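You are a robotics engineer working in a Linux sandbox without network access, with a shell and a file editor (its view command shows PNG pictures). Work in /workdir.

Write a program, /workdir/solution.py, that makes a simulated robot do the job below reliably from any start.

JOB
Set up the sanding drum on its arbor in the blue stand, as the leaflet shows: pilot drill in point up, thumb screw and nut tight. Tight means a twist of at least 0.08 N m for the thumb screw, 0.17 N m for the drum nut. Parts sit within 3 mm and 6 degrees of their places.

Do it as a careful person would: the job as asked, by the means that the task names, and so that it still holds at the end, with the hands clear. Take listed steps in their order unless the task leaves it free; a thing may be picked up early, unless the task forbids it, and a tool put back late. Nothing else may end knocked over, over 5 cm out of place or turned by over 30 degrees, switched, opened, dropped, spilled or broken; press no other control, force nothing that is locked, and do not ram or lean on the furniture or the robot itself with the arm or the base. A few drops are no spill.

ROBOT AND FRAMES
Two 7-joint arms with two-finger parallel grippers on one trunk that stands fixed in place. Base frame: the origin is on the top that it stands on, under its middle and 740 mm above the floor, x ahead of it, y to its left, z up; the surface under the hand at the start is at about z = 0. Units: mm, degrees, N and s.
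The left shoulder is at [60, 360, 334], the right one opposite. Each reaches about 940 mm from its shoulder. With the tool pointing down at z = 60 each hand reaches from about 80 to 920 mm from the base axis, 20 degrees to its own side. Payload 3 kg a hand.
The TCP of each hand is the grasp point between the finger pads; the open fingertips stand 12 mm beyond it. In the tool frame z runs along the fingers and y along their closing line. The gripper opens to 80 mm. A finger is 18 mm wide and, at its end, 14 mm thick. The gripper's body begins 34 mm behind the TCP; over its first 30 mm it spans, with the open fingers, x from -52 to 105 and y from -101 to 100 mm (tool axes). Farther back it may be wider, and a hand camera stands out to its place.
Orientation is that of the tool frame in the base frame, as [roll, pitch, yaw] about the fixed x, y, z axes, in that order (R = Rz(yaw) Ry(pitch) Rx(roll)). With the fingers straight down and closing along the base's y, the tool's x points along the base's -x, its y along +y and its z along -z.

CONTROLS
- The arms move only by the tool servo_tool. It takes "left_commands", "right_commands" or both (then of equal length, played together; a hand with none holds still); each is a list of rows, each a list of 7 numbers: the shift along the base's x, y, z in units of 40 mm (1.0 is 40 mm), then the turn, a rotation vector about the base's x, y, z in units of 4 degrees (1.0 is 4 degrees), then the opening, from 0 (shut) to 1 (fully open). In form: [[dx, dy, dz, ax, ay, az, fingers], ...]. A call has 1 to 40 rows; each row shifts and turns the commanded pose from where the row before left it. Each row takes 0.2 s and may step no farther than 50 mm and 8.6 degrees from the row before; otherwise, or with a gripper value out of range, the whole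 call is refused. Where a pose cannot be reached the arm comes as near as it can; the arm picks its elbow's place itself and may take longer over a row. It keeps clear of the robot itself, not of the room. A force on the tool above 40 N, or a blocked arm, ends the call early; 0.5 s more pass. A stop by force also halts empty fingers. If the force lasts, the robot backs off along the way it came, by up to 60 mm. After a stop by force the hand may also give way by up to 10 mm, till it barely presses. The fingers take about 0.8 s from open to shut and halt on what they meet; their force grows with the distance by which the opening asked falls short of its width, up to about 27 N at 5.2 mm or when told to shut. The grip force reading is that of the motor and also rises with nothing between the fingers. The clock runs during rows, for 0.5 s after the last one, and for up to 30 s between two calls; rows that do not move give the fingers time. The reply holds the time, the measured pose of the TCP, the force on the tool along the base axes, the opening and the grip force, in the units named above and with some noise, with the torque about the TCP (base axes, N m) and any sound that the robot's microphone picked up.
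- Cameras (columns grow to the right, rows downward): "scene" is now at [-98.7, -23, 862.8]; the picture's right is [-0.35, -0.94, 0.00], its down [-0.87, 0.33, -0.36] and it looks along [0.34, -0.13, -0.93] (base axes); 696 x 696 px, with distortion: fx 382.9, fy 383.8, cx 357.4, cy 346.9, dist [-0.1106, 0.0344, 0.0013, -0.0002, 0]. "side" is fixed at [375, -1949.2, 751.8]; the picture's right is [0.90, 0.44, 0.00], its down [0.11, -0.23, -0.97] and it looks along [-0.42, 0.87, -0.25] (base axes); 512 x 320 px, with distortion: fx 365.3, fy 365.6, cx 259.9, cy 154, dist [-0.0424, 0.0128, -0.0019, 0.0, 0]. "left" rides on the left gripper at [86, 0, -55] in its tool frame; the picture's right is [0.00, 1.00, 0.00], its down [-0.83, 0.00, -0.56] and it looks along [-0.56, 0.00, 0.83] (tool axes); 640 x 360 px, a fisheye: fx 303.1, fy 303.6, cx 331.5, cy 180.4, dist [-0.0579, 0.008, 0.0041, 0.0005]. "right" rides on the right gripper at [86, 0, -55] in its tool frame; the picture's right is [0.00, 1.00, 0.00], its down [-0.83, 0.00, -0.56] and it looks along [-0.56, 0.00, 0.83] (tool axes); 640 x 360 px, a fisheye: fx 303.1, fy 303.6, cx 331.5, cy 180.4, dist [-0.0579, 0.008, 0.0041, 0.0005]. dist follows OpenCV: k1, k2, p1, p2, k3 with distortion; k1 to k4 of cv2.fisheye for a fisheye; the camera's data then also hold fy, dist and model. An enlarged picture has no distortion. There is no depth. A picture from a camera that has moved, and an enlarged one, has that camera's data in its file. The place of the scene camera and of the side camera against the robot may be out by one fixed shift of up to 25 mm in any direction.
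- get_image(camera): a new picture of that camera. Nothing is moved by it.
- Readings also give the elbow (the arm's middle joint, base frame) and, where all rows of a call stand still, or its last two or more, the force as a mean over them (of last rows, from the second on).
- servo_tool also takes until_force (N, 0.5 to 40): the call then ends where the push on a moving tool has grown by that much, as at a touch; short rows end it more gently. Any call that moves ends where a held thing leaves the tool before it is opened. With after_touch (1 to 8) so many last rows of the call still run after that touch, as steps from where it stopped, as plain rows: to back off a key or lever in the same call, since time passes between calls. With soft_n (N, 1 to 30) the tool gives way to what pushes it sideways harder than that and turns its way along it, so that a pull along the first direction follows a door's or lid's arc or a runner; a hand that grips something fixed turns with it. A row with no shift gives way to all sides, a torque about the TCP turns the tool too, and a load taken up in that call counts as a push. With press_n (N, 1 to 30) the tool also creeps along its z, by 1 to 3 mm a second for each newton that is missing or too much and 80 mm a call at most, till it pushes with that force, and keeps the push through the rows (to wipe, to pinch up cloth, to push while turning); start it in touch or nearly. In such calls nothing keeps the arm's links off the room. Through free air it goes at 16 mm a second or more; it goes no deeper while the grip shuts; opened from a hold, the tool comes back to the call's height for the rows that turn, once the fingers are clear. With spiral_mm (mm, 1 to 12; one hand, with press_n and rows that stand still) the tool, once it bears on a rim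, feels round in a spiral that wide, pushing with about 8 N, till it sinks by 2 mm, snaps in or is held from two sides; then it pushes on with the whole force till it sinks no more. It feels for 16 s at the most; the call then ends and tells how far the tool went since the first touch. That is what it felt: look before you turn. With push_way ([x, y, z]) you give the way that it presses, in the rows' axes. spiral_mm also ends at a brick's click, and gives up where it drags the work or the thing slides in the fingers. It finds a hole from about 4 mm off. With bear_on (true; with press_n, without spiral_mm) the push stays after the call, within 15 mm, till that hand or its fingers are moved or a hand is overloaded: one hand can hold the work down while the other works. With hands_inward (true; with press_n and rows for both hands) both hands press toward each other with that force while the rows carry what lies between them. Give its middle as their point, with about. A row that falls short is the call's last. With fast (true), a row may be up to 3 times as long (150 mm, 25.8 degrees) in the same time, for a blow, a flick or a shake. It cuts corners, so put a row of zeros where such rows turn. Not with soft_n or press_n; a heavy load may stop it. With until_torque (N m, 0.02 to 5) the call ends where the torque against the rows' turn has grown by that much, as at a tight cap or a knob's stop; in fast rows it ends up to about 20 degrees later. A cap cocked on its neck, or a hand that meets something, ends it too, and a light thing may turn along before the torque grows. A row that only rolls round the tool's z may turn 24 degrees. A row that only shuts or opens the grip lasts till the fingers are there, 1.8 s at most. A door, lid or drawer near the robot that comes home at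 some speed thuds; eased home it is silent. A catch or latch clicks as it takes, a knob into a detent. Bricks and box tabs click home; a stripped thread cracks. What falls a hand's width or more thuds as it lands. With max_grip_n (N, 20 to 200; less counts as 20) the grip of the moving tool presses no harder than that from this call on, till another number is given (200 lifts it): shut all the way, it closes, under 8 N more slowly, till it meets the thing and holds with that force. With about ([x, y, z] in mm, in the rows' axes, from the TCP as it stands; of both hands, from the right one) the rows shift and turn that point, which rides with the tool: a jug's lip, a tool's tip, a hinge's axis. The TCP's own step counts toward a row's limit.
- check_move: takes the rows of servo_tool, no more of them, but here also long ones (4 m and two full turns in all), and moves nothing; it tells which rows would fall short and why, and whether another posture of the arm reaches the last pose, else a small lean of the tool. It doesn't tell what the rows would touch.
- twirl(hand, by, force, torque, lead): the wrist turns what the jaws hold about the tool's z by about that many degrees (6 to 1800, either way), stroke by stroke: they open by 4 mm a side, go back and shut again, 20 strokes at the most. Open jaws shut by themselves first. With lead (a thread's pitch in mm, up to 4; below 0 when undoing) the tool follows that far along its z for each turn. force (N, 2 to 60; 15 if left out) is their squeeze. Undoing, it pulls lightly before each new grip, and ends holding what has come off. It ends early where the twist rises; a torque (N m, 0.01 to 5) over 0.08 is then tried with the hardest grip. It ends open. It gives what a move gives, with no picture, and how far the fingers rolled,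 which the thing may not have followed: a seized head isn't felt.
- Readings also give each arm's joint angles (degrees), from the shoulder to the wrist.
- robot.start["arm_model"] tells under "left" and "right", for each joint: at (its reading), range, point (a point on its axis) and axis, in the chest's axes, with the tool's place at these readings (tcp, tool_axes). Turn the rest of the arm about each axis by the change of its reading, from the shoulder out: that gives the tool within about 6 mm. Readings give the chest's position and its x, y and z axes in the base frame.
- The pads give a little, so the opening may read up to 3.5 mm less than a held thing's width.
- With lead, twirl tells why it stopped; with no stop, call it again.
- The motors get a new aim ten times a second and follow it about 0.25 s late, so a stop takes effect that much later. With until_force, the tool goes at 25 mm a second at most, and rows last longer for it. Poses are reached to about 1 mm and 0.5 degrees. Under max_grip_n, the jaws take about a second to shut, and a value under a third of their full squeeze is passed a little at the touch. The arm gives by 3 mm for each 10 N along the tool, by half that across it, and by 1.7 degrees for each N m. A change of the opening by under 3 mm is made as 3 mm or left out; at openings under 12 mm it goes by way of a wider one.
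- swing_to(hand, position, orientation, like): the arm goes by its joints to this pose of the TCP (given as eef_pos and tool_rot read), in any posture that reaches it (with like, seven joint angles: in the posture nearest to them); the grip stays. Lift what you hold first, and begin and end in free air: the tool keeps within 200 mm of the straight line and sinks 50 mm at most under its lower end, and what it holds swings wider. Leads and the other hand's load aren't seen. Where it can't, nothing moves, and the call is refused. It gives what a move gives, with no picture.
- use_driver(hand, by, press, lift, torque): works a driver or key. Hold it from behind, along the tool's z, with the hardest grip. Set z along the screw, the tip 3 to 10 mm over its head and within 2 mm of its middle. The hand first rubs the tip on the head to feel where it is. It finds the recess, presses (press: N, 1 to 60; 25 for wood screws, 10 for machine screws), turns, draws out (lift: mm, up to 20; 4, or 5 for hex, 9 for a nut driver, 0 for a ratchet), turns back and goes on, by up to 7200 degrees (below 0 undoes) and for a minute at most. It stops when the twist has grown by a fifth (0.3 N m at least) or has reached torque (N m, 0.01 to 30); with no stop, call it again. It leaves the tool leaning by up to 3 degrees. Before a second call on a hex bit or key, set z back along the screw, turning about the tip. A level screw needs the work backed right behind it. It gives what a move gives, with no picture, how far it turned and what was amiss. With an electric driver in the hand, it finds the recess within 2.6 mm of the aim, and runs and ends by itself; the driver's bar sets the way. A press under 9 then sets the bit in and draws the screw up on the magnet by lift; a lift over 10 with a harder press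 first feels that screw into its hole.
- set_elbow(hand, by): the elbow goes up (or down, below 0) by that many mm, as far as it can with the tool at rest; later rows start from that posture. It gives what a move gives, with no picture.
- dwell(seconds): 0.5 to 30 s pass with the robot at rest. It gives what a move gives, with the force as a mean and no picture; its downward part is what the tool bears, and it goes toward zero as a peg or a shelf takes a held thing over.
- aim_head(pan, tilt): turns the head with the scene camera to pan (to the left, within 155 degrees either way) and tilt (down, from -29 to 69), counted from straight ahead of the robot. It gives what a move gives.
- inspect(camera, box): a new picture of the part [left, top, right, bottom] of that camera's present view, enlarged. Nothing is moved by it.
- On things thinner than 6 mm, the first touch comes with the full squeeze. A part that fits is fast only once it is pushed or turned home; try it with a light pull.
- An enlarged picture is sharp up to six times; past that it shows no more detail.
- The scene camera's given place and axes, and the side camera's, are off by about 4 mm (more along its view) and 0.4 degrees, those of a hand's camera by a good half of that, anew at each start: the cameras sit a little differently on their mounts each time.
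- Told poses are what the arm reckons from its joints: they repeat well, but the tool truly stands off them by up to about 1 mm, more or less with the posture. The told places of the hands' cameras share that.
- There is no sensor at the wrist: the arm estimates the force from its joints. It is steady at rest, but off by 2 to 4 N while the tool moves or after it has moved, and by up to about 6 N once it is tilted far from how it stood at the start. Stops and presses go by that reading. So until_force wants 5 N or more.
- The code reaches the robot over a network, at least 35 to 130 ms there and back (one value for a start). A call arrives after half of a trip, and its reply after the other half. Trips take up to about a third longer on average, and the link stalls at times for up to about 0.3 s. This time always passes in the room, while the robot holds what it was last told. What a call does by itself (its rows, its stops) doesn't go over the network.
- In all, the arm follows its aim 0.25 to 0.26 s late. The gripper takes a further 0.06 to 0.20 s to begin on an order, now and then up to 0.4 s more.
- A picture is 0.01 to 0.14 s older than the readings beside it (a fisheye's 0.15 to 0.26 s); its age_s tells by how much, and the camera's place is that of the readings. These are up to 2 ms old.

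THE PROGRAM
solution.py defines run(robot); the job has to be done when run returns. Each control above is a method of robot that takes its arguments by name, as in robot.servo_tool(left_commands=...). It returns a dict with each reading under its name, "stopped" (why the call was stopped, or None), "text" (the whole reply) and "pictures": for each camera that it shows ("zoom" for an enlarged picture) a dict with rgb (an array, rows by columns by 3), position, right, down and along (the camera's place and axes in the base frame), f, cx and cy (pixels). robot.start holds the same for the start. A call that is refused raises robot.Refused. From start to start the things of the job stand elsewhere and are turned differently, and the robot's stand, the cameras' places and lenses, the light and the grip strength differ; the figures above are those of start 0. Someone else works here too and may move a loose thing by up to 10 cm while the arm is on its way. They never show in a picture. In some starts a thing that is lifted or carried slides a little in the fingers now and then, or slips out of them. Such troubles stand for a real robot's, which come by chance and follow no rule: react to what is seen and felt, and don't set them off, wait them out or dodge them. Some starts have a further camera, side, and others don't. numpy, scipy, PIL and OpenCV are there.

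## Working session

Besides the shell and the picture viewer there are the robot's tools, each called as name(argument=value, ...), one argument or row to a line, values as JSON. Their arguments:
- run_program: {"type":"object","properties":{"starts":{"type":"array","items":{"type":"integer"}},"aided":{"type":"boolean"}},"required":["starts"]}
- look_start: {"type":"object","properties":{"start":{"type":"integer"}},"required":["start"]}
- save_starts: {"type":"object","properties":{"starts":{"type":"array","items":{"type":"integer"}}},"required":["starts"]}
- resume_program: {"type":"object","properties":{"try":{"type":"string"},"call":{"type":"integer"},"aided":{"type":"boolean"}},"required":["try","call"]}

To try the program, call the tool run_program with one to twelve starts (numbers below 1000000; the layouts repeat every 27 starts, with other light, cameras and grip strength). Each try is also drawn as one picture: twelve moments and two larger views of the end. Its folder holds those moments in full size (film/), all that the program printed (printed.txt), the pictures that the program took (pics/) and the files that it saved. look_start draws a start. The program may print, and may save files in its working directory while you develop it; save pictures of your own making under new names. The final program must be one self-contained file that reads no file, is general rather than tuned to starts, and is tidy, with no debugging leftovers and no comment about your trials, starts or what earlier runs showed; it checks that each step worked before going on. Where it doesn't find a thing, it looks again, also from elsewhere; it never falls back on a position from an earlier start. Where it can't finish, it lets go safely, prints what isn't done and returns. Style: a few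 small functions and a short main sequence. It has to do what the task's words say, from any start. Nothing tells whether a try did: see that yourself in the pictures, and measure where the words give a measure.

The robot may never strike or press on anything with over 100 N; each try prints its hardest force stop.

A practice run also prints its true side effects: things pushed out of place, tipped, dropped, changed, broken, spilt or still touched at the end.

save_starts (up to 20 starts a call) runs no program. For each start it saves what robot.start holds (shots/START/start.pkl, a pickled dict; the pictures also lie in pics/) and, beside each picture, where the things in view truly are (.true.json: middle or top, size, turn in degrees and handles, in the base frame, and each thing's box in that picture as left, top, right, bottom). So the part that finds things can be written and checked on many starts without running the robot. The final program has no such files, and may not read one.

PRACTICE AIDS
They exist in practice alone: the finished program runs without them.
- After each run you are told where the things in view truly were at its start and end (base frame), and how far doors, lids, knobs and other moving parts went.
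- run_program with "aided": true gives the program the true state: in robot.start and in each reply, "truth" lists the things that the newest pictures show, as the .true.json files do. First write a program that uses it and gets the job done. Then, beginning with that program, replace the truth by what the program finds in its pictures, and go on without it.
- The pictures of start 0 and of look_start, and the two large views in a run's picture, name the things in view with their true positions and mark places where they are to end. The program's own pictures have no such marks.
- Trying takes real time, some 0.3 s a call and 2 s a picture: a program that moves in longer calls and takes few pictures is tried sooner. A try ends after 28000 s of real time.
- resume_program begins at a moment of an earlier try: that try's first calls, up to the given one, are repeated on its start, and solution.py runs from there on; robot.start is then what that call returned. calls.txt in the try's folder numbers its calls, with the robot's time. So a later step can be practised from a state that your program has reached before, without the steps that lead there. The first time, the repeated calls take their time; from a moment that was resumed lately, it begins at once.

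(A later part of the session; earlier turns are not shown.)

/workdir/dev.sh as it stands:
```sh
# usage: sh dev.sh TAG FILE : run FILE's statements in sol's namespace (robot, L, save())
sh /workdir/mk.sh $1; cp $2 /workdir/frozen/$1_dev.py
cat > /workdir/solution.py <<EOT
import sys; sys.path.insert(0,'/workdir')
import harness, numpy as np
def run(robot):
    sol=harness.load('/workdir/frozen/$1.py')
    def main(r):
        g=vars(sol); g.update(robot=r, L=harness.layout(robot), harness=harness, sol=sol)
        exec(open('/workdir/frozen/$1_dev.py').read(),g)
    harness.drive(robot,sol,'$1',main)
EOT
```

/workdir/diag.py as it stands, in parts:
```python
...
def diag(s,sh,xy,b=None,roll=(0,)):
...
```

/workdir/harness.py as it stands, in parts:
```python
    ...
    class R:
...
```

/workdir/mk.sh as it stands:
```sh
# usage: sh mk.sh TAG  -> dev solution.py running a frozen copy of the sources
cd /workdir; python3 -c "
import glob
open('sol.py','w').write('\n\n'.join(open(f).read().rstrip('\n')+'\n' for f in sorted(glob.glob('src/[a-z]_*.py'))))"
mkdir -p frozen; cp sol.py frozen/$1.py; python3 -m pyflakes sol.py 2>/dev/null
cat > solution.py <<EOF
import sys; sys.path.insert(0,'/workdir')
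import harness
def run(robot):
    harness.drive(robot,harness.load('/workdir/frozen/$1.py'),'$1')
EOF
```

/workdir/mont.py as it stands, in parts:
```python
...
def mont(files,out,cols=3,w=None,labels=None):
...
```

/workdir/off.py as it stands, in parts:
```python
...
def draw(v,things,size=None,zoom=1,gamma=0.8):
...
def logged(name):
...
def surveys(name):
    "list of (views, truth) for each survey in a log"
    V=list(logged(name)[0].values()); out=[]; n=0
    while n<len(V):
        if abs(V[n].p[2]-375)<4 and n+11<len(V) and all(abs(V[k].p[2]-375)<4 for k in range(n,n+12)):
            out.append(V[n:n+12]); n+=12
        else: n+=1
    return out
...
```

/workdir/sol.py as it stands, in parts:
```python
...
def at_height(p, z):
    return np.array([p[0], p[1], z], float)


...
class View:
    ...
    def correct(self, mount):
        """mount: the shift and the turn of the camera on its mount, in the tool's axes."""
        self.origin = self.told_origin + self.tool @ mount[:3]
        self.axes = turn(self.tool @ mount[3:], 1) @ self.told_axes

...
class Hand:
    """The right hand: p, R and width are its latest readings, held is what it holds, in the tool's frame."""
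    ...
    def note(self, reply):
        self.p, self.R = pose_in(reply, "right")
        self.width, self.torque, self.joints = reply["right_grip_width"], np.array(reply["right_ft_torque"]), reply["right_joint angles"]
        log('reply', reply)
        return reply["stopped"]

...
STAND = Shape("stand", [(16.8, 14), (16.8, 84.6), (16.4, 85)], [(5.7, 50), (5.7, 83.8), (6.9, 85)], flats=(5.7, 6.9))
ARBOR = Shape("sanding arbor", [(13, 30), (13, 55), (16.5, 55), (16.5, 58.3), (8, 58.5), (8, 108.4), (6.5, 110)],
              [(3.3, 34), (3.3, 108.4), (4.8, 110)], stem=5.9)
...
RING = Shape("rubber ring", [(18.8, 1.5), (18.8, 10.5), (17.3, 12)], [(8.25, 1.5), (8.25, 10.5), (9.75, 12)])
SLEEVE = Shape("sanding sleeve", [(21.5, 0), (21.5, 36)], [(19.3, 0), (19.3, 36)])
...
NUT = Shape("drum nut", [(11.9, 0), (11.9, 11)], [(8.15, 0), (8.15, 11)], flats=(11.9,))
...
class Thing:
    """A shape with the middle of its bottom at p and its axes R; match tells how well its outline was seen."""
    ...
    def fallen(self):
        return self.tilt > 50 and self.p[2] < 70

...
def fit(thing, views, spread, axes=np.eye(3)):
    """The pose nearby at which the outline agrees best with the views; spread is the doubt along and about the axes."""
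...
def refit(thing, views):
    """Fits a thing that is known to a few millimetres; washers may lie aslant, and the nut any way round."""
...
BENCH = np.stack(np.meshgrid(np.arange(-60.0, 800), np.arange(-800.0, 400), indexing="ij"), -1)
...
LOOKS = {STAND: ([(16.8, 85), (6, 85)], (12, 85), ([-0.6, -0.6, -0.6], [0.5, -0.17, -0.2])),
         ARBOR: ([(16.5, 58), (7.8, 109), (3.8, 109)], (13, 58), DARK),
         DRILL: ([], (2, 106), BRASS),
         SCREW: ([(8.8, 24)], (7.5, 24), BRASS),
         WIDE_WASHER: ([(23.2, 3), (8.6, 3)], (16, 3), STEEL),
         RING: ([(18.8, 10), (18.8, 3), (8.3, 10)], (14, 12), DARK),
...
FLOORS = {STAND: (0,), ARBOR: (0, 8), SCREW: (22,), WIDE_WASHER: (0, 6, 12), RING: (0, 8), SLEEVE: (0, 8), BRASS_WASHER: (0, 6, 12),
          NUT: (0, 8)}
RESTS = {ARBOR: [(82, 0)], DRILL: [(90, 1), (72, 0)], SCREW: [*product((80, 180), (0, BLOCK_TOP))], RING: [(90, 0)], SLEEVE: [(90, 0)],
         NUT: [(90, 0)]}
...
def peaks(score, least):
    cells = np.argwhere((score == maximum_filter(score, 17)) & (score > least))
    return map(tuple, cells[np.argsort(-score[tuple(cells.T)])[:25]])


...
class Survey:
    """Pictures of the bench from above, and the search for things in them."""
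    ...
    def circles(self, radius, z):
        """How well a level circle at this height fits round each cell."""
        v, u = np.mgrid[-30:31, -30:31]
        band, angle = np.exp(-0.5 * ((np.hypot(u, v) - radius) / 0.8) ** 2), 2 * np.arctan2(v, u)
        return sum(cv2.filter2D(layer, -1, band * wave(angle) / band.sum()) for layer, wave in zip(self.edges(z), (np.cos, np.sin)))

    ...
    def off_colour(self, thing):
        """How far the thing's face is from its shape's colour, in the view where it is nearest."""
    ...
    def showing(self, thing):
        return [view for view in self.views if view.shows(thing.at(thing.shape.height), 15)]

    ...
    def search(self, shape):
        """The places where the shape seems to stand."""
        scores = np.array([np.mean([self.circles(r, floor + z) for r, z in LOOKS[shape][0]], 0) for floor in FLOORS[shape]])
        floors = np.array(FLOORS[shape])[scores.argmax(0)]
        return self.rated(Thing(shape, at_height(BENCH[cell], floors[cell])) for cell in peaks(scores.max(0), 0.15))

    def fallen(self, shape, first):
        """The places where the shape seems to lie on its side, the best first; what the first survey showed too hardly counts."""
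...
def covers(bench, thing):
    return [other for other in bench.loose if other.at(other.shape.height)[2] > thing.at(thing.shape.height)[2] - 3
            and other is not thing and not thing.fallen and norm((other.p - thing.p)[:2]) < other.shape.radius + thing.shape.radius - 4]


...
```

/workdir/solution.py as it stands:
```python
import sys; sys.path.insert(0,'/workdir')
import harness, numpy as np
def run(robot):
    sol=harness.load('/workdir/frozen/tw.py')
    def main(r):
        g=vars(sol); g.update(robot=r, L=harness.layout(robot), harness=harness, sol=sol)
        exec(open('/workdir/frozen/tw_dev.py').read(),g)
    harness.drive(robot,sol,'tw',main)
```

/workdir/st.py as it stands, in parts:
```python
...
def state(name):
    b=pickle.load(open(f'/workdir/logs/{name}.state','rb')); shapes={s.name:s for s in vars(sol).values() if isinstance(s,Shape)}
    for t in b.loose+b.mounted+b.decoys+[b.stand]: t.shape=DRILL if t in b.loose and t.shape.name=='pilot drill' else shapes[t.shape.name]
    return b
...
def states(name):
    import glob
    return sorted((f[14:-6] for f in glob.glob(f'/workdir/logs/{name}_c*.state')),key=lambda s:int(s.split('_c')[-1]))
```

```bash
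cd /workdir && for n in g1_16 c3_10; do awk '/STEP mount thumb/{f=1} /STEP mount wide/{f=0} f' logs/$n.txt | grep "stroke\|confirm\|slid\|holder\|stopped\|in hand" | sed 's/  */ /g; s/ F \[.*//; s/stopped stopped in row [0-9]* (right hand): //' | cut -d' ' -f1,4- | cut -c1-125; done;  grep -h "confirm <screw" logs/c[23]_*.txt logs/g1_*.txt | sed 's/.*> //' | tr '\n' ' '
```

```text
248s in hand <screw [304.9 61.9 22. ] t0.7 m0.50 err[1.1 2. 0. ] T(t0 y90)> change 0.63 [ 0.04 0.2 -0.64] 1.12 0.39 0.43 w 16
258s in hand <screw [ 354.3 -110.1 96.6] t88.6 m0.50 y-92 err[-0.1 -0.1 -0.1] T(t88 y-4)> change 1.92 [ 0.43 -0. 1.62] 1.36 0
258s holder <hole [355.6 -83.2 95.3] t90.0 m0.53 y-92 err[ 0.6 1.8 -1.7] T(t0 y-92)> [-0.49 0.02 -1.66]
265s the force on the tool changed by as much as [ 354.7 -126. 94.6]
265s slid 8.85
270s it sank and bears again, or is held from two [ 353.9 -119.6 96.4]
278s stroke 0 30 -40 twist 0.07 16.40 [-0.04 -4.47 -0.08]
286s stroke 1 30 -40 twist -0.09 16.70 [-0.07 -4.19 -0.18]
294s stroke 2 30 -40 twist 0.02 16.70 [-1.05 -3.67 -0.03]
303s stroke 3 30 -40 twist -0.02 16.70 [ 0.04 -3.47 -0.25]
311s stroke 4 30 -40 twist 0.03 16.70 [-1.34 -2.58 -0.06]
320s stroke 5 30 -40 twist 0.13 16.70 [-1.2 -2.07 -0.41]
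328s stroke 6 30 -40 twist 0.21 16.70 [-0.45 -2.08 -0.93]
336s stroke 7 30 -40 twist 0.18 16.70 [-0.12 -2.58 -0.8 ]
352s confirm <screw [355.6 -88.9 97.8] t89.7 m0.66 y-92 err[0.2 1.1 0.9] T(t90 y178)> [-0.82 -0.33 2.74]
370s in hand <screw [355.8 -88.9 96.4] t90.0 m0.43 y-92 err[ 0.4 1.1 -0.6] T(t90 y180)> change 0.81 [-0. 0.19 -0.8 ] 0.59 0.4
371s slid 0.34
379s stroke 0 40 -40 twist -0.06 16.70 [-0.39 -2.45 0.1 ]
388s stroke 1 40 -40 twist -0.00 16.70 [-0.28 -2.55 -0.23]
396s stroke 2 40 -40 twist 0.02 16.70 [-0.2 -1.65 0.07]
405s stroke 3 40 -40 twist 0.08 16.70 [-0.45 -1.85 0.54]
414s stroke 4 40 -40 twist 0.01 16.70 [-0.14 -1.65 -0.07]
422s stroke 5 40 -40 twist -0.00 16.70 [-0.45 -1.55 -0.33]
431s stroke 6 40 -40 twist 0.13 16.70 [-0.43 -1.95 0.47]
440s stroke 7 40 -40 twist 0.12 16.70 [-1.23 -1.65 0.17]
448s stroke 8 40 -40 twist 0.09 16.70 [-1.39 -2.55 -0.43]
457s stroke 9 40 -40 twist 0.17 16.70 [-0.49 -1.25 -0.13]
473s confirm <screw [354.4 -86.9 97.2] t89.6 m0.63 y-92 err[-1. 2.1 0.3] T(t90 y-2)> [-0.22 -1.54 0.74]
363s in hand <screw [204.1 59.4 22. ] t0.6 m0.58 err[-0.8 -0.6 0. ] T(t0 y90)> change 0.45 [ 0.19 -0.11 -0.5 ] 1.21 0.48 0.52
373s in hand <screw [ 255.1 -114.7 96.6] t90.1 m0.58 err[-0.9 -1.7 1.6] T(t87 y-2)> change 0.49 [-0.38 0.08 0.03] 1.33 0.59 0
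373s holder <hole [254.2 -86. 97.4] t90.0 m0.55 err[-0.8 -1. 0.4] T(t0 y-90)> [-0.57 0. 0.43]
381s the force on the tool changed by as much as [ 254.2 -125.9 97.7]
381s slid 7.60
384s it sank and bears again, or is held from two [ 254.3 -119.8 99.1]
392s stroke 0 30 -70 twist 0.01 16.20 [ 0.06 -3.61 -0.33]
402s stroke 1 30 -70 twist -0.00 16.90 [ 0.1 -2.8 -0.06]
412s stroke 2 30 -70 twist -0.03 16.60 [-0.84 -2.3 -0.06]
422s stroke 3 30 -70 twist 0.02 16.90 [-0.74 -1.7 -0.16]
432s stroke 4 30 -70 twist 0.23 16.60 [-0.23 -2.5 -0.14]
442s stroke 5 30 -70 twist -0.07 16.90 [-0.24 -1.9 -0.16]
452s stroke 6 30 -70 twist 0.10 16.90 [-0.93 -1.7 0.27]
462s stroke 7 30 -70 twist -0.13 16.60 [-0.89 -1.9 -0.26]
472s stroke 8 30 -70 twist 0.19 16.90 [-0.29 -2. 0.14]
482s stroke 9 30 -70 twist 0.01 16.60 [ 0.12 -1.9 -0.23]
492s stroke 10 30 -70 twist 0.08 16.90 [ 0.18 -1.7 -0.64]
502s stroke 11 30 -70 twist 0.21 16.60 [-0.21 -2.6 0.3 ]
517s confirm <screw [255.8 -88.9 97.7] t90.2 m0.66 err[ 0.7 -0.9 0.7] T(t90 y-1)> [-0.74 1.02 -0.05]
[0.16 1.08 0.68] [-0.5  -1.73  0.81] [-0.74  1.02 -0.05] [-0.58 -1.64  0.56] [ 0.84 -0.87  1.37] [ 0.47 -0.73  0.58] [ 0.24 -0.7   1.19] [ 0.34 -3.21 -3.38] [-0.14 -0.54 -3.1 ] [0.19 0.06 0.45] [-0.32  0.42  0.61] [-0.41  0.24  1.19] [ 0.08 -0.06  0.69] [-0.14 -1.21  0.94] [-0.82 -0.33  2.74] [-0.22 -1.54  0.74] [ 1.25 -0.46  0.53] [-0.07 -0.26  0.54] [ 0.82 -0.35  1.17] [0.26 0.15 0.7 ] 
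```

```bash
cd /workdir && grep -rhi "finger_force\|ff" runs/00[5-9]_*/printed.txt runs/01[0-5]_*/printed.txt 2>/dev/null | head -5 | cut -c1-200; echo; for r in 007 008 009 010; do tail -n 8 runs/${r}_start0/printed.txt 2>/dev/null | cut -c1-170; done | head -24
```

```text
dict_keys(['stopped', 'text', 't', 'left_eef_pos', 'left_tool_rot', 'left_wrist_force', 'left_ft_torque', 'left_grip_width', 'left_finger_force', 'left_joint angles', 'left_elbow', 'right_eef_pos', 'r
left_finger_force: 0.0
right_finger_force: 0.1
stopped: the twist at the wrist rose to the torque asked for {'stopped': 'the twist at the wrist rose to the torque asked for', 'text': 't: 370.8\nleft_eef_pos: [199.9, -60.0, 300.1]\nleft_tool_rot: [

go [355. 100. 260.]  left 53.3 None [355.0, 99.6, 259.8] [179.7, 40.0, 89.8] F [-0.44, -0.09, 1.4] T [0.2, -0.08, 0.09] w 79.9 0.0 q [75.8, -37.9, -45.4, 167.8, 22.3, 19.
go [ 355. -135.  263.]  right 54.5 None [354.0, -134.5, 263.2] [179.8, 0.3, -179.8] F [-0.16, 0.36, -0.15] T [-0.05, 0.07, 0.11] w 5.6 26.8 q [3.3, -31.3, 34.9, 155.5, 22
go [ 355. -135.  175.] {'until_force': 6} right 60.0 stopped in row 24 (right hand): the force on the tool changed by as much as was asked; the commanded pose now lies on
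   > stopped in row 24 (right hand): the force on the tool changed by as much as was asked; the commanded pose now lies on the row's line, as far along as the tool got
go [ 354.7 -134.6  179.9] {'press_n': 8, 'spiral_mm': 3} right 77.1 None [354.6, -134.9, 178.5] [179.8, 0.7, -179.6] F [-0.58, 0.03, 8.04] T [-0.08, -0.04, -0.1] w 5.5 27
   > the right tool went since the first touch: [0.0, -0.3, -1.2]
go [ 354.6 -134.9  178.5]  right 79.6 None [354.5, -134.9, 178.5] [179.9, 0.7, -179.5] F [-0.12, 0.42, 1.75] T [-0.12, -0.02, -0.14] w 32.3 0.0 q [1.6, -18.0, 39.6, 160.6
go [ 354.6 -134.9  238.5]  right 81.0 None [353.6, -135.0, 235.5] [179.7, 0.2, 180.0] F [-0.48, 0.65, 0.51] T [-0.04, 0.05, -0.09] w 32.3 0.1 q [4.3, -27.5, 35.1, 157.7, 
swing r 102.8 [355.1, -200.2, 219.9] [14.6, -90.0, -104.4] F [-0.3, 2.3, 0.9] T [-0.09, 0.13, -0.03] w 16.9 27.4 q [-8.4, 0.7, -1.5, 162.7, 80.3, 92.8, 16.4]
go [ 355. -200.   93.]  r 104.6 [354.5, -199.9, 92.5] [81.1, -89.9, -171.2] F [-0.57, 2.36, 0.69] T [-0.14, 0.07, -0.01] w 16.9 26.7 q [-6.3, 30.0, -2.4, 151.7, 81.7, 91.
go [200. -60. 300.]  l 107.9 [200.0, -59.7, 299.9] [179.9, 0.0, 150.0] F [-1.82, 0.17, -0.04] T [-0.02, -0.16, 0.11] w 79.9 0.1 q [36.2, -19.2, 34.1, 140.7, 12.7, 56.0, 3
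go [ 355. -179.   93.]  r 109.1 [355.0, -179.5, 92.3] [81.5, -89.9, -171.5] F [-0.45, 2.49, 0.34] T [0.13, -0.01, -0.19] w 16.9 26.8 q [-4.8, 29.9, -0.3, 152.0, 85.0, 90.
go [ 355. -160.   93.] {'until_force': 5} r 110.5 [355.1, -176.0, 92.3] [78.9, -89.9, -169.0] F [0.0, 1.3, 1.3] T [-0.06, -0.11, -0.19] w 16.9 26.7 q [-4.6, 29.9, 0.1, 15
   > stopped in row 4 (right hand): the force on the tool changed by as much as was asked; the commanded pose now lies on the row's line, as far along as the tool got
go [ 355.1 -176.    92.3] {'press_n': 6, 'spiral_mm': 3} r 127.8 [357.0, -175.9, 90.8] [-86.9, -89.1, -3.3] F [-0.68, -3.9, 1.41] T [-0.07, 0.06, -0.01] w 16.9 27.1 q [-5
   > the right tool went since the first touch: [2.1, -0.2, -2.0]
go [ 353.9 -161.8   99. ]  r 132.8 [355.1, -163.3, 98.9] [89.9, -59.9, -179.5] F [0.24, -0.73, 5.18] T [0.0, 0.24, -0.22] w 17.4 27.0 q [-6.8, 28.6, 4.3, 152.6, 86.7, 87.
go [ 353.9 -161.8   99. ] {'press_n': 4} r 135.3 [356.4, -163.1, 98.7] [-89.9, -60.4, 0.1] F [1.1, -3.93, 5.26] T [-0.04, 0.0, -0.33] w 17.2 27.0 q [-6.8, 28.6, 4.3, 152.
twirl r 140.0 [356.4, -162.6, 98.9] [-89.9, -69.9, 0.2] F [-0.68, 1.97, 1.21] T [0.06, 0.03, -0.13] w 28.4 0.0 q [-6.9, 28.6, 4.6, 152.6, 86.9, 87.8, 19.1]
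   > fingers rolled: -10.0
   > strokes: 1
twirl r 145.5 [356.6, -163.1, 98.9] [-90.4, -50.0, 0.7] F [-0.92, 2.27, 0.89] T [-0.02, 0.17, -0.2] w 28.6 0.0 q [-6.8, 28.4, 4.5, 152.6, 86.8, 87.5, 39.2]
   > fingers rolled: 20.0
   > strokes: 1
```

```bash
cd /workdir && cat > /tmp/x1.py <<'EOF'
def main(robot):
    hand=Hand(robot); o=open('/workdir/logs/tw.txt','w',buffering=1); known=set(robot.dwell(seconds=.5))
    def sv(rows,**k):
        r=robot.servo_tool(right_commands=rows,**k); hand.note(r)
        if set(r)-known: o.write(' NEW '+str({k:r[k] for k in set(r)-known if 'mean' not in k})[:200].replace('{}',''))
        return r
    def roll(a,g,d=0): return [*(hand.R[:,2]*d/40),*(hand.R[:,2]*a/4),g]
    def tz(r): return '%d '%round(100*float(np.array(r['right_ft_torque'])@hand.R[:,2]))
    op=26/80; o.write(f'{hand.joints[6]}\n')
    for s in range(9):
        a=-36.6-hand.joints[6]; n=int(abs(a)/7)+1; sv([roll(0,op)]*2+[roll(a/n,op)]*n+[roll(0,op)]*2)
        g=op if s in(0,8) else 0
        r=sv([roll(0,g)]*4,max_grip_n=40); o.write(f"s{s} f{r['right_finger_force']} "+tz(r)+'| ')
        for k in range(5): o.write(tz(sv([roll(7,g)]*2)))
        o.write('| '+tz(robot.dwell(seconds=1))+tz(sv([roll(0,op)]*3))+'\n')
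main(robot)
EOF
sh dev.sh tw /tmp/x1.py
```

```text
(no output)
```

resume_program(
  try="046_start14",
  call=177,
)

```text
start 14: the program ran to its end; ended at 490 s after 84 calls; force stops 0; side effects: none; picture: runs/049_start14/film.png
truly, at the start (base frame, mm): sanding arbor middle [154.0, 114.0, 55.0], turned -36.0 degrees; pilot drill middle [255.0, 110.0, 59.0], turned 90.0 degrees; wide washer middle [466.0, 123.0, 2.0], turned 87.0 degrees; rubber ring middle [172.0, -294.0, 6.0], turned -23.0 degrees; rubber ring middle [250.0, -232.0, 6.0], turned 26.0 degrees; rubber ring middle [308.0, -303.0, 6.0], turned -135.0 degrees; sanding sleeve middle [153.0, -72.0, 18.0], turned 130.0 degrees; brass washer middle [340.0, -147.0, 6.0], turned 81.0 degrees; thumb screw middle [255.0, 60.0, 34.0], turned 90.0 degrees; drum nut middle [178.0, -220.0, 6.0], turned 134.0 degrees; leaflet middle [549.0, -148.0, 133.0], turned -80.0 degrees; spur plate middle [392.0, 340.0, 14.0], turned -90.0 degrees; inner plate middle [305.0, 340.0, 14.0], turned -90.0 degrees; lock collar middle [415.0, 467.0, 6.0], turned 90.0 degrees
truly, at the end (base frame, mm): sanding arbor middle [305.0, -85.0, 110.0], turned -90.0 degrees; pilot drill middle [306.0, -85.0, 144.0], turned 93.0 degrees; wide washer middle [466.0, 123.0, 2.0], turned 87.0 degrees; rubber ring middle [172.0, -294.0, 6.0], turned -23.0 degrees; rubber ring middle [250.0, -232.0, 6.0], turned 26.0 degrees; rubber ring middle [308.0, -303.0, 6.0], turned -135.0 degrees; sanding sleeve middle [153.0, -72.0, 18.0], turned 130.0 degrees; brass washer middle [340.0, -147.0, 6.0], turned 81.0 degrees; thumb screw middle [305.0, -101.0, 97.0], turned 0.0 degrees; drum nut middle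 [178.0, -220.0, 6.0], turned 134.0 degrees; leaflet middle [549.0, -148.0, 133.0], turned -80.0 degrees; pin link middle [215.0, 810.0, 29.0], turned -90.0 degrees; chain roller middle [200.0, 671.0, 13.0], turned 90.0 degrees; bush link middle [305.0, 810.0, 17.0], turned -90.0 degrees; chain roller middle [200.0, 607.0, 13.0], turned 90.0 degrees
/workdir/logs/tw_x304bb
```

```bash
cd /workdir && sed 's/ NEW //g' logs/tw.txt | cut -c1-300
```

```text
33.7
{"right joints allow a turn about the tool's z of": [150.0, -170.0]}{"right joints allow a turn about the tool's z of": [150.0, -170.0]}s0 f0.1 0 | {"right joints allow a turn about the tool's z of": [140.0, -180.0]}4 {"right joints allow a turn about the tool's z of": [120.0, -200.0]}12 {"right joi
{"right joints allow a turn about the tool's z of": [150.0, -170.0]}{"right joints allow a turn about the tool's z of": [150.0, -170.0]}s1 f42.3 -2 | {"right joints allow a turn about the tool's z of": [140.0, -180.0]}12 {"right joints allow a turn about the tool's z of": [120.0, -200.0]}8 {"right j
{"right joints allow a turn about the tool's z of": [150.0, -170.0]}{"right joints allow a turn about the tool's z of": [150.0, -170.0]}s2 f41.1 19 | {"right joints allow a turn about the tool's z of": [140.0, -180.0]}9 {"right joints allow a turn about the tool's z of": [120.0, -200.0]}13 {"right j
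{"right joints allow a turn about the tool's z of": [150.0, -170.0]}{"right joints allow a turn about the tool's z of": [150.0, -170.0]}s3 f42.1 18 | {"right joints allow a turn about the tool's z of": [140.0, -180.0]}9 {"right joints allow a turn about the tool's z of": [120.0, -200.0]}7 {"right jo
{"right joints allow a turn about the tool's z of": [150.0, -170.0]}{"right joints allow a turn about the tool's z of": [150.0, -170.0]}s4 f41.8 18 | {"right joints allow a turn about the tool's z of": [140.0, -180.0]}-4 {"right joints allow a turn about the tool's z of": [120.0, -200.0]}0 {"right j
{"right joints allow a turn about the tool's z of": [150.0, -170.0]}{"right joints allow a turn about the tool's z of": [150.0, -170.0]}s5 f41.9 8 | {"right joints allow a turn about the tool's z of": [140.0, -180.0]}-12 {"right joints allow a turn about the tool's z of": [120.0, -200.0]}4 {"right j
{"right joints allow a turn about the tool's z of": [150.0, -170.0]}{"right joints allow a turn about the tool's z of": [150.0, -170.0]}s6 f42.0 6 | {"right joints allow a turn about the tool's z of": [140.0, -180.0]}-9 {"right joints allow a turn about the tool's z of": [120.0, -200.0]}-5 {"right j
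{"right joints allow a turn about the tool's z of": [150.0, -170.0]}{"right joints allow a turn about the tool's z of": [150.0, -170.0]}s7 f41.8 6 | {"right joints allow a turn about the tool's z of": [140.0, -180.0]}-17 {"right joints allow a turn about the tool's z of": [120.0, -200.0]}-3 {"right 
{"right joints allow a turn about the tool's z of": [150.0, -170.0]}{"right joints allow a turn about the tool's z of": [150.0, -170.0]}s8 f0.1 10 | {"right joints allow a turn about the tool's z of": [140.0, -180.0]}6 {"right joints allow a turn about the tool's z of": [120.0, -200.0]}10 {"right jo
```

```bash
cd /workdir && sed 's/ NEW //g; s/{"right joints allow[^]]*\]}//g' logs/tw.txt | cut -c1-300
```

```text
33.7
s0 f0.1 0 | 4 12 20 16 14 | 15 15 
s1 f42.3 -2 | 12 8 16 8 19 | 20 17 
s2 f41.1 19 | 9 13 12 -2 3 | 4 4 
s3 f42.1 18 | 9 7 7 8 13 | 15 20 
s4 f41.8 18 | -4 0 -9 17 -4 | -3 14 
s5 f41.9 8 | -12 4 -1 -4 -8 | -6 0 
s6 f42.0 6 | -9 -5 8 1 -1 | 1 8 
s7 f41.8 6 | -17 -3 -4 6 15 | 16 25 
s8 f0.1 10 | 6 10 15 18 6 | 7 7 
```

```bash
cd /workdir && awk '/STEP mount wide/{f=1} /STEP mount rubber/{f=0} /STEP mount brass/{f=1} /STEP mount drum/{f=0} f' logs/g1_15.txt | grep -v "found <[nrs]\|last look\|short\|place risks\|holder\|stopped" | sed 's/  */ /g; s/ F \[.*//; s/ change.*w / w /' | cut -d' ' -f1,3- | cut -c1-125; grep -h "plan.*inf\|plan.* [1-9][0-9]\.[0-9]* " logs/g1_*.txt | wc -l; grep -h "PRINT\|gripped\|laid\|put down\|rescue" logs/g1_9.txt | sed 's/  */ /g' | cut -d' ' -f1,4- | cut -c1-60 | tr '\n' '|'
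```

```text
510s v52 STEP mount wide washer 58.50
520s v54 examined <washer [433.2 109.3 11.7] t0.1 m0.74 err[ 0.2 -0.7 -0.8] T(t0 y86)>
520s v54 plan wide washer 0.13 0.00
537s v55 gripped 45.90 [ 0.8 0. 12.4]
537s v56 in hand <washer [433.1 109.4 11.7] t0.1 m0.73 err[ 0. -0.6 -0.8] T(t0 y86)> w 45.90 TRUE[ 0.2 0.3 10.1]
562s v68 found <washer [ 396.7 -277.3 -0.1] t0.2 m0.97 err[-0.3 -0.3 -0.6] T(t0 y-59)>
562s v68 PRINT Trying again: no wide washer was found
603s v70 confirm <washer [ 354.7 -136.3 117.3] t0.4 m0.10 err[-103.3 -240.3 108.8] T(t23 y79)> [-0.33 -0.38 3.82]
618s v82 found <washer [ 397.2 -277.6 -0.2] t0.6 m0.96 err[ 0.2 -0.6 -0.7] T(t0 y-59)>
618s v82 found <washer [457.4 103.1 7.6] t20.3 m0.79 err[-0. -0.9 -1. ] T(t23 y79)>
650s v84 examined <washer [458. 103.3 8.9] t22.9 m0.77 err[ 0.6 -0.7 0.3] T(t23 y79)>
650s v84 plan wide washer 4.04 0.00
668s v85 gripped 45.50 [ 0.33 0. 12.76]
668s v86 in hand <washer [458.2 102.8 8.8] t22.9 m0.81 err[-0.3 -0.2 0.2] T(t22 y79)> w 45.50 TRUE[ 0.7 -0.1 11.4]
681s v87 in hand <washer [ 401. -157. 210.7] t0.3 m0.81 err[ 0. -0. 0.2] T(t1 y-142)> w 45.50 TRUE[ 0.4 0. 11.5]
698s v88 slid -0.02
711s v90 confirm <washer [ 354.4 -135.4 113.5] t0.4 m0.65 err[-0.6 -0.4 -1. ] T(t0 y-142)> [-0.59 0.53 0.01]
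1006s v122 STEP mount brass washer 97.50
1012s v124 examined <washer [ 397.2 -277.7 -0.8] t2.1 m0.82 err[ 0.2 -0.7 -1.3] T(t0 y-59)>
1012s v124 plan brass washer 0.89 0.00
1026s v125 gripped 32.60 [-0.41 0. 13.1 ]
1026s v126 in hand <washer [ 398.2 -278.1 -0. ] t0.0 m0.82 err[ 0.2 -1.1 -0.5] T(t0 y-58)> w 32.60 TRUE[-1.5 0.4 11.1]
1052s v138 found <washer [550. -98.4 12.1] t44.0 m0.84 err[-0.1 -0.3 -1.8] T(t120 y24)>
1070s v140 examined <washer [550. -99. 14.2] t60.0 m0.82 y-178 err[-0.3 -1.1 -0. ] T(t120 y24)>
1070s v140 plan brass washer inf None
1070s v140 plan brass washer inf None
1089s v142 examined <washer [547.5 -99.5 16. ] t120.2 m0.88 y2 err[-0.2 -1.5 0.2] T(t120 y24)>
1089s v142 rescue brass washer inf None None None
1089s v142 PRINT Trying again: the brass washer cannot be gripped
1120s v154 found <washer [547.4 -98.1 15.2] t120.0 m0.91 y1 err[-0.3 -0.1 -0.5] T(t120 y24)>
1148s v156 examined <washer [547.5 -99. 15.3] t120.1 m0.92 y2 err[-0.2 -1. -0.5] T(t120 y24)>
1148s v156 rescue brass washer inf None None None
1148s v156 PRINT Trying again: the brass washer cannot be gripped
1184s v168 found <washer [550. -98.6 12.2] t44.1 m0.82 err[-0.1 -0.5 -1.8] T(t120 y24)>
1214s v170 examined <washer [550.3 -98.8 13.7] t59.7 m0.87 y-179 err[-0. -0.8 -0.6] T(t120 y24)>
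1214s v170 plan brass washer inf None
1214s v170 plan brass washer inf None
1230s v172 examined <washer [547.7 -99.1 15.4] t119.6 m0.92 y2 err[ 0. -1. -0.4] T(t120 y24)>
1230s v172 rescue brass washer inf None None None
1230s v172 PRINT Trying again: the brass washer cannot be gripped
1259s v184 found <washer [547.6 -98.2 15.5] t120.4 m0.91 y1 err[-0.1 -0.1 -0.3] T(t120 y24)>
1288s v186 examined <washer [547.6 -99. 15.2] t120.0 m0.92 y2 err[-0.1 -0.9 -0.5] T(t120 y24)>
1288s v186 rescue brass washer inf None None None
1288s v186 PRINT Trying again: the brass washer cannot be gripped
1318s v198 found <washer [549.4 -97.3 10.2] t14.8 m0.70 err[ 0.5 0.3 -3.3] T(t120 y24)>
1353s v200 examined <washer [549.8 -98.9 14.1] t44.0 m0.69 err[-0.3 -0.9 0.2] T(t120 y24)>
1353s v200 plan brass washer 14.04 35.00
1376s v201 gripped 32.60 [-7.97 0. 13.02]
1376s v202 in hand <washer [ 550.6 -100.4 12.9] t52.3 m0.85 y-178 err[ 0.4 -1.5 -0.2] T(t126 y23)> w 32.60 TRUE[-7.3 0.7 12.9
1385s v203 in hand <washer [ 380.2 -124.4 210.7] t0.3 m0.85 err[ 0.2 -1.4 -0.8] T(t178 y12)> w 32.60 TRUE[-6.8 0.7 12.7]
1402s v204 slid 0.51
1415s v206 confirm <washer [ 355.2 -135.2 152.5] t0.2 m0.65 err[ 0.2 -0.2 -1. ] T(t180 y13)> [0.21 0.67 0.04]
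30
134s gripped 23.00 [-1.65 0. 16.36]|152s put down <nut [ 384. -368. 4.] t0.0 m0.00 err[-2. 1. 3.|188s gripped 33.90 [-4.29 0. 16.53]|205s put down <ring [156. 52. 4.] t0.0 m0.00 err[ 0. -1. 4.]|248s gripped 15.40 [ 0.03 0. 102. ]|309s gripped 5.40 [-0.03 0. 90.2 ]|364s gripped 16.60 [ 4.32 0. 27.76]|587s gripped 45.40 [-0.09 0. 12.5 ]|591s PRINT Trying again: stopped in row 5 (right hand): the |674s gripped 45.40 [ 0.13 0. 12.6 ]|678s PRINT Trying again: stopped in row 7 (right hand): the |752s gripped 45.40 [-0.39 0. 12.4 ]|814s gripped 33.90 [ 0.05 0. 13.7 ]|887s gripped 33.90 [ 0.46 0. 13.9 ]|958s gripped 33.90 [ 0.22 0. 13.6 ]|1025s gripped 41.90 [-21.74 0. 35.19]|1110s gripped 32.30 [ 0.03 0. 13.5 ]|1118s PRINT Trying again: stopped in row 4 (right hand): the|1177s gripped 32.60 [ 3.66 0. 13.27]|1180s PRINT Trying again: stopped in row 5 (right hand): the|1241s gripped 32.30 [-0.96 0. 12.4 ]|1300s gripped 23.40 [-1.99 0. 16.2 ]|1503s gripped 16.60 [ 0.24 0. 26.34]|1511s PRINT The sanding drum is set up.|
```

```bash
cd /workdir
cat > cand.py <<'EOF'
"candidates of all shapes in logged surveys -> data/cand_*.pkl"
from st import *
def truth_of(V):
    T={}
    for v in V:
        for t in v.truth: T[(t['name'],tuple(t['centre']))]=t
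    return list(T.values())
def each(name,most=3):
    b=state(states(name)[1]); S=surveys(name)
    for V in S:
        for v in V: v.correct(b.hand.mount)
    return b,S
if __name__=='__main__':
  for name in sys.argv[1:]:
    b,S=each(name); out=[]; first=Survey(S[0]); first.layers={}
    for k in sorted({0,*list(range(1,len(S)))[:2],len(S)-1}):
        s=Survey(S[k])
        for shape in FLOORS:
            if shape is STAND or k and shape in (SLEEVE,NUT,ARBOR): continue
            sc=np.array([np.mean([s.circles(r,f+z) for r,z in LOOKS[shape][0]],0) for f in FLOORS[shape]]); fl=np.array(FLOORS[shape])[sc.argmax(0)]; sc=sc.max(0)
            G=[Thing(shape,at_height(BENCH[c],fl[c]),match=sc[c]) for c in peaks(sc,.15)]
            for r,g in enumerate([g for g in G if s.off_colour(g)<.2][:14 if 'washer' in shape.name else 8]):
                t=refit(g,s.showing(g)); out.append((k,shape.name,'up',r,g.p,g.R,g.match,t.p,t.R,t.match))
        if k:
            for shape in RESTS:
                for r,g in enumerate([g for g in s.fallen(shape,first) if s.off_colour(g)<.2][:3]):
                    t=refit(g,s.showing(g)); out.append((k,shape.name,'fallen',r,g.p,g.R,g.match,t.p,t.R,t.match))
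        for v in S[k]: v.fields={}
    pickle.dump(out,open(f'data/cand_{name}.pkl','wb')); print(name,len(S),len(out),flush=True)
EOF
export OMP_NUM_THREADS=1 OPENBLAS_NUM_THREADS=1; (python3 cand.py g1_8 g1_1 g1_15 d2_0 d2_2 d2_5 g1_2 g1_12 c3_4 c3_10 > /tmp/c1.txt 2>&1 &) ; sleep 3; (python3 cand.py g1_14 g1_16 g1_11 d2_8 d2_12 d2_15 g1_9 g1_5 c3_7 c3_6 > /tmp/c2.txt 2>&1 &); cat > /tmp/t.py <<'EOF'
import glob,re
for f in sorted(glob.glob('/workdir/logs/c[123]_*.txt')+glob.glob('/workdir/logs/g1_*.txt')):
    last=None
    for l in open(f):
        if ' gripped ' in l: last=None
        m=re.search(r'in hand <(\w+).*T\(t(\d+).* change (\S+) (\[.*?\]) (\S+) (\S+) (\S+) w (\S+) TRUE\[(.*)\]',l)
        if m:
            T=[float(x) for x in m[9].split()]
            d=[round(a-b,1) for a,b in zip(T,last)] if last else [0,0,0]
            if max(map(abs,d))>1.7 or float(m[3])>(1 if last else 2) and m[1]!='drill': print(f[14:-4],m[1],'2nd' if last else '1st','true',d,'t'+m[2],'| ch',m[3],re.sub(' +',' ',m[4]),m[5],m[6],m[7])
            last=T
EOF
python3 /tmp/t.py
```

```text
c2_0 arbor 2nd true [-0.1, 0.1, 0.5] t0 | ch 1.17 [-0.78 0.59 -0.19] 0.25 0.53 0.54
c2_0 screw 2nd true [0.7, -0.7, 1.1] t90 | ch 1.24 [-0.32 -0.99 0.07] 0.39 0.51 0.51
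c2_0 washer 2nd true [1.5, 0.9, 0.5] t0 | ch 1.55 [0.96 0.45 0.72] 0.10 0.61 0.61
c2_13 arbor 2nd true [-0.4, -0.8, 0.1] t1 | ch 1.14 [0.66 0.33 0.55] 0.20 0.52 0.52
c2_13 ring 2nd true [0.4, 0.3, -0.6] t0 | ch 1.02 [-0.34 -0.52 -0.53] 0.56 0.32 0.32
c2_7 arbor 2nd true [-2.5, 1.0, 3.4] t1 | ch 1.34 [-3.31 0.9 3.86] 0.46 0.46 0.53
c2_7 arbor 2nd true [-3.5, 0.5, 7.1] t0 | ch 2.66 [-4.3 0.04 6.96] 0.27 0.31 0.51
c2_7 arbor 2nd true [-1.1, 0.4, 2.5] t0 | ch 0.93 [-0.74 -0.12 1.64] 0.18 0.47 0.50
c2_7 arbor 2nd true [0.1, 0.7, 0.6] t1 | ch 1.06 [ 0.13 -0.14 1.02] 0.27 0.54 0.54
c3_10 nut 2nd true [0.3, 0.4, -0.5] t1 | ch 1.12 [-0.16 -0.78 -0.41] 0.10 0.51 0.51
c3_10 washer 2nd true [0.3, -0.3, 1.0] t0 | ch 1.07 [-0.31 0.85 0.29] 0.06 0.62 0.61
c3_10 ring 2nd true [0.5, 1.1, 3.5] t0 | ch 4.07 [-2.24 0.18 5.58] 1.04 0.29 0.35
c3_10 sleeve 2nd true [-2.5, 0.6, 4.0] t1 | ch 2.16 [-2.04 -0.32 3.64] 0.85 0.54 0.69
c3_13 arbor 2nd true [0.1, 0.0, -0.4] t0 | ch 1.24 [-0.03 -0.99 0.08] 0.07 0.52 0.53
c3_13 arbor 2nd true [-0.5, 0.3, 0.5] t0 | ch 1.35 [-0.32 -0.65 -0.85] 0.26 0.47 0.48
c3_13 ring 2nd true [0.1, 0.3, 0.1] t0 | ch 1.07 [-0.56 -0.72 -0.18] 0.50 0.32 0.31
g1_1 nut 2nd true [-0.3, 0.1, 1.4] t0 | ch 1.34 [-0.22 0.36 1.41] 0.19 0.60 0.63
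g1_1 ring 2nd true [-0.4, 0.2, 1.4] t2 | ch 1.56 [-3.91 0.24 4.35] 0.59 0.33 0.42
g1_11 drill 2nd true [-9.1, -0.2, 21.7] t1 | ch 0.37 [-0.7 -0.18 0.54] 0.44 0.30 0.33
g1_12 arbor 2nd true [0.6, 0.6, 0.0] t0 | ch 1.23 [ 0.87 -0.46 0.33] 0.29 0.46 0.47
g1_12 screw 2nd true [-0.2, -1.7, 1.0] t89 | ch 1.56 [-0.63 0.55 -0.93] 0.02 0.44 0.45
g1_15 nut 2nd true [-0.4, -0.3, 3.5] t2 | ch 2.68 [-2.15 -0.04 4.33] 2.72 0.58 0.68
g1_15 arbor 2nd true [-0.5, -0.5, -0.2] t0 | ch 1.10 [ 0.49 -0.49 0.55] 0.21 0.52 0.52
g1_15 washer 1st true [0, 0, 0] t126 | ch 3.46 [-0.01 -0.69 1.82] 9.34 0.79 0.85
g1_15 nut 2nd true [-1.5, -0.7, 5.0] t7 | ch 3.90 [-2.31 -0.12 5.68] 7.84 0.55 0.69
g1_16 screw 2nd true [-1.6, 0.9, 1.7] t88 | ch 1.92 [ 0.43 -0. 1.62] 1.36 0.50 0.51
g1_8 ring 2nd true [-0.4, 0.2, 0.3] t0 | ch 1.81 [-6.49 -0.6 5.04] 4.88 0.20 0.28
g1_8 ring 1st true [0, 0, 0] t0 | ch 12.19 [ 3.67 -0.65 9.39] 9.68 0.10 0.22
g1_8 ring 2nd true [0.2, -0.2, -0.4] t10 | ch 8.88 [-4.76 0.53 -5.25] 5.77 0.10 0.26
```

```bash
cd /workdir && cat > /tmp/t.py <<'EOF'
from st import *
import re
ims=[]
for name in ('g1_8','g1_2','c3_10','g1_15'):
    V,T=logged(name); rows=[(n,ts[0]) for k,n,ts in T if k=='in hand' and ts[0].shape is RING][:4]
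    L={int(m[1]):m[2] for m in re.finditer(r'v(\d+) in hand <ring.* w (\S+)',open(f'logs/{name}.txt').read())}
    for n,t in rows[1::2]:
        v=V[n]; res=[]
        for sx,sy,sz in ((1,1,1),(1,.9,1),(1,.93,1),(1.03,.93,1),(1.06,.9,1),(.95,.95,1),(.93,.93,.93)):
            A=v.tool@np.diag([sx,sy,sz])@v.tool.T
            s=fit(Thing(RING,t.p,A@t.R),[v],[1,.3,1,.3,1,0],v.tool); res.append(s)
        print(name,n,L[n],' '.join('%.2f'%s.match for s in res),(res[2].p-t.p)@v.tool)
        ims.append(draw(v,[res[2]]))
mont(ims[:4],'v/a.png',4,280)
EOF
python3 /tmp/t.py; cat /tmp/c1.txt /tmp/c2.txt
```

```text
g1_8 58 33.90 0.34 0.40 0.43 0.40 0.31 0.40 0.36 [-1.27 -0.17  1.15]
g1_8 66 33.90 0.29 0.23 0.28 0.29 0.23 0.27 0.19 [ 2.47 -0.09 -1.59]
g1_2 60 34.00 0.33 0.36 0.40 0.38 0.33 0.36 0.30 [-0.37 -0.03  0.71]
g1_2 68 34.00 0.31 0.35 0.36 0.36 0.34 0.33 0.28 [-0.01  0.    0.83]
c3_10 24 33.80 0.41 0.51 0.54 0.55 0.48 0.43 0.31 [ 0.73 -0.02 -0.92]
c3_10 68 33.50 0.34 0.41 0.45 0.44 0.36 0.38 0.29 [ 0.43 -0.39 -0.45]
g1_15 95 34.00 0.25 0.34 0.35 0.36 0.30 0.31 0.28 [-0.99 -0.71  0.68]
g1_15 103 33.70 0.28 0.36 0.36 0.35 0.34 0.33 0.30 [-0.79 -0.28  0.6 ]
```

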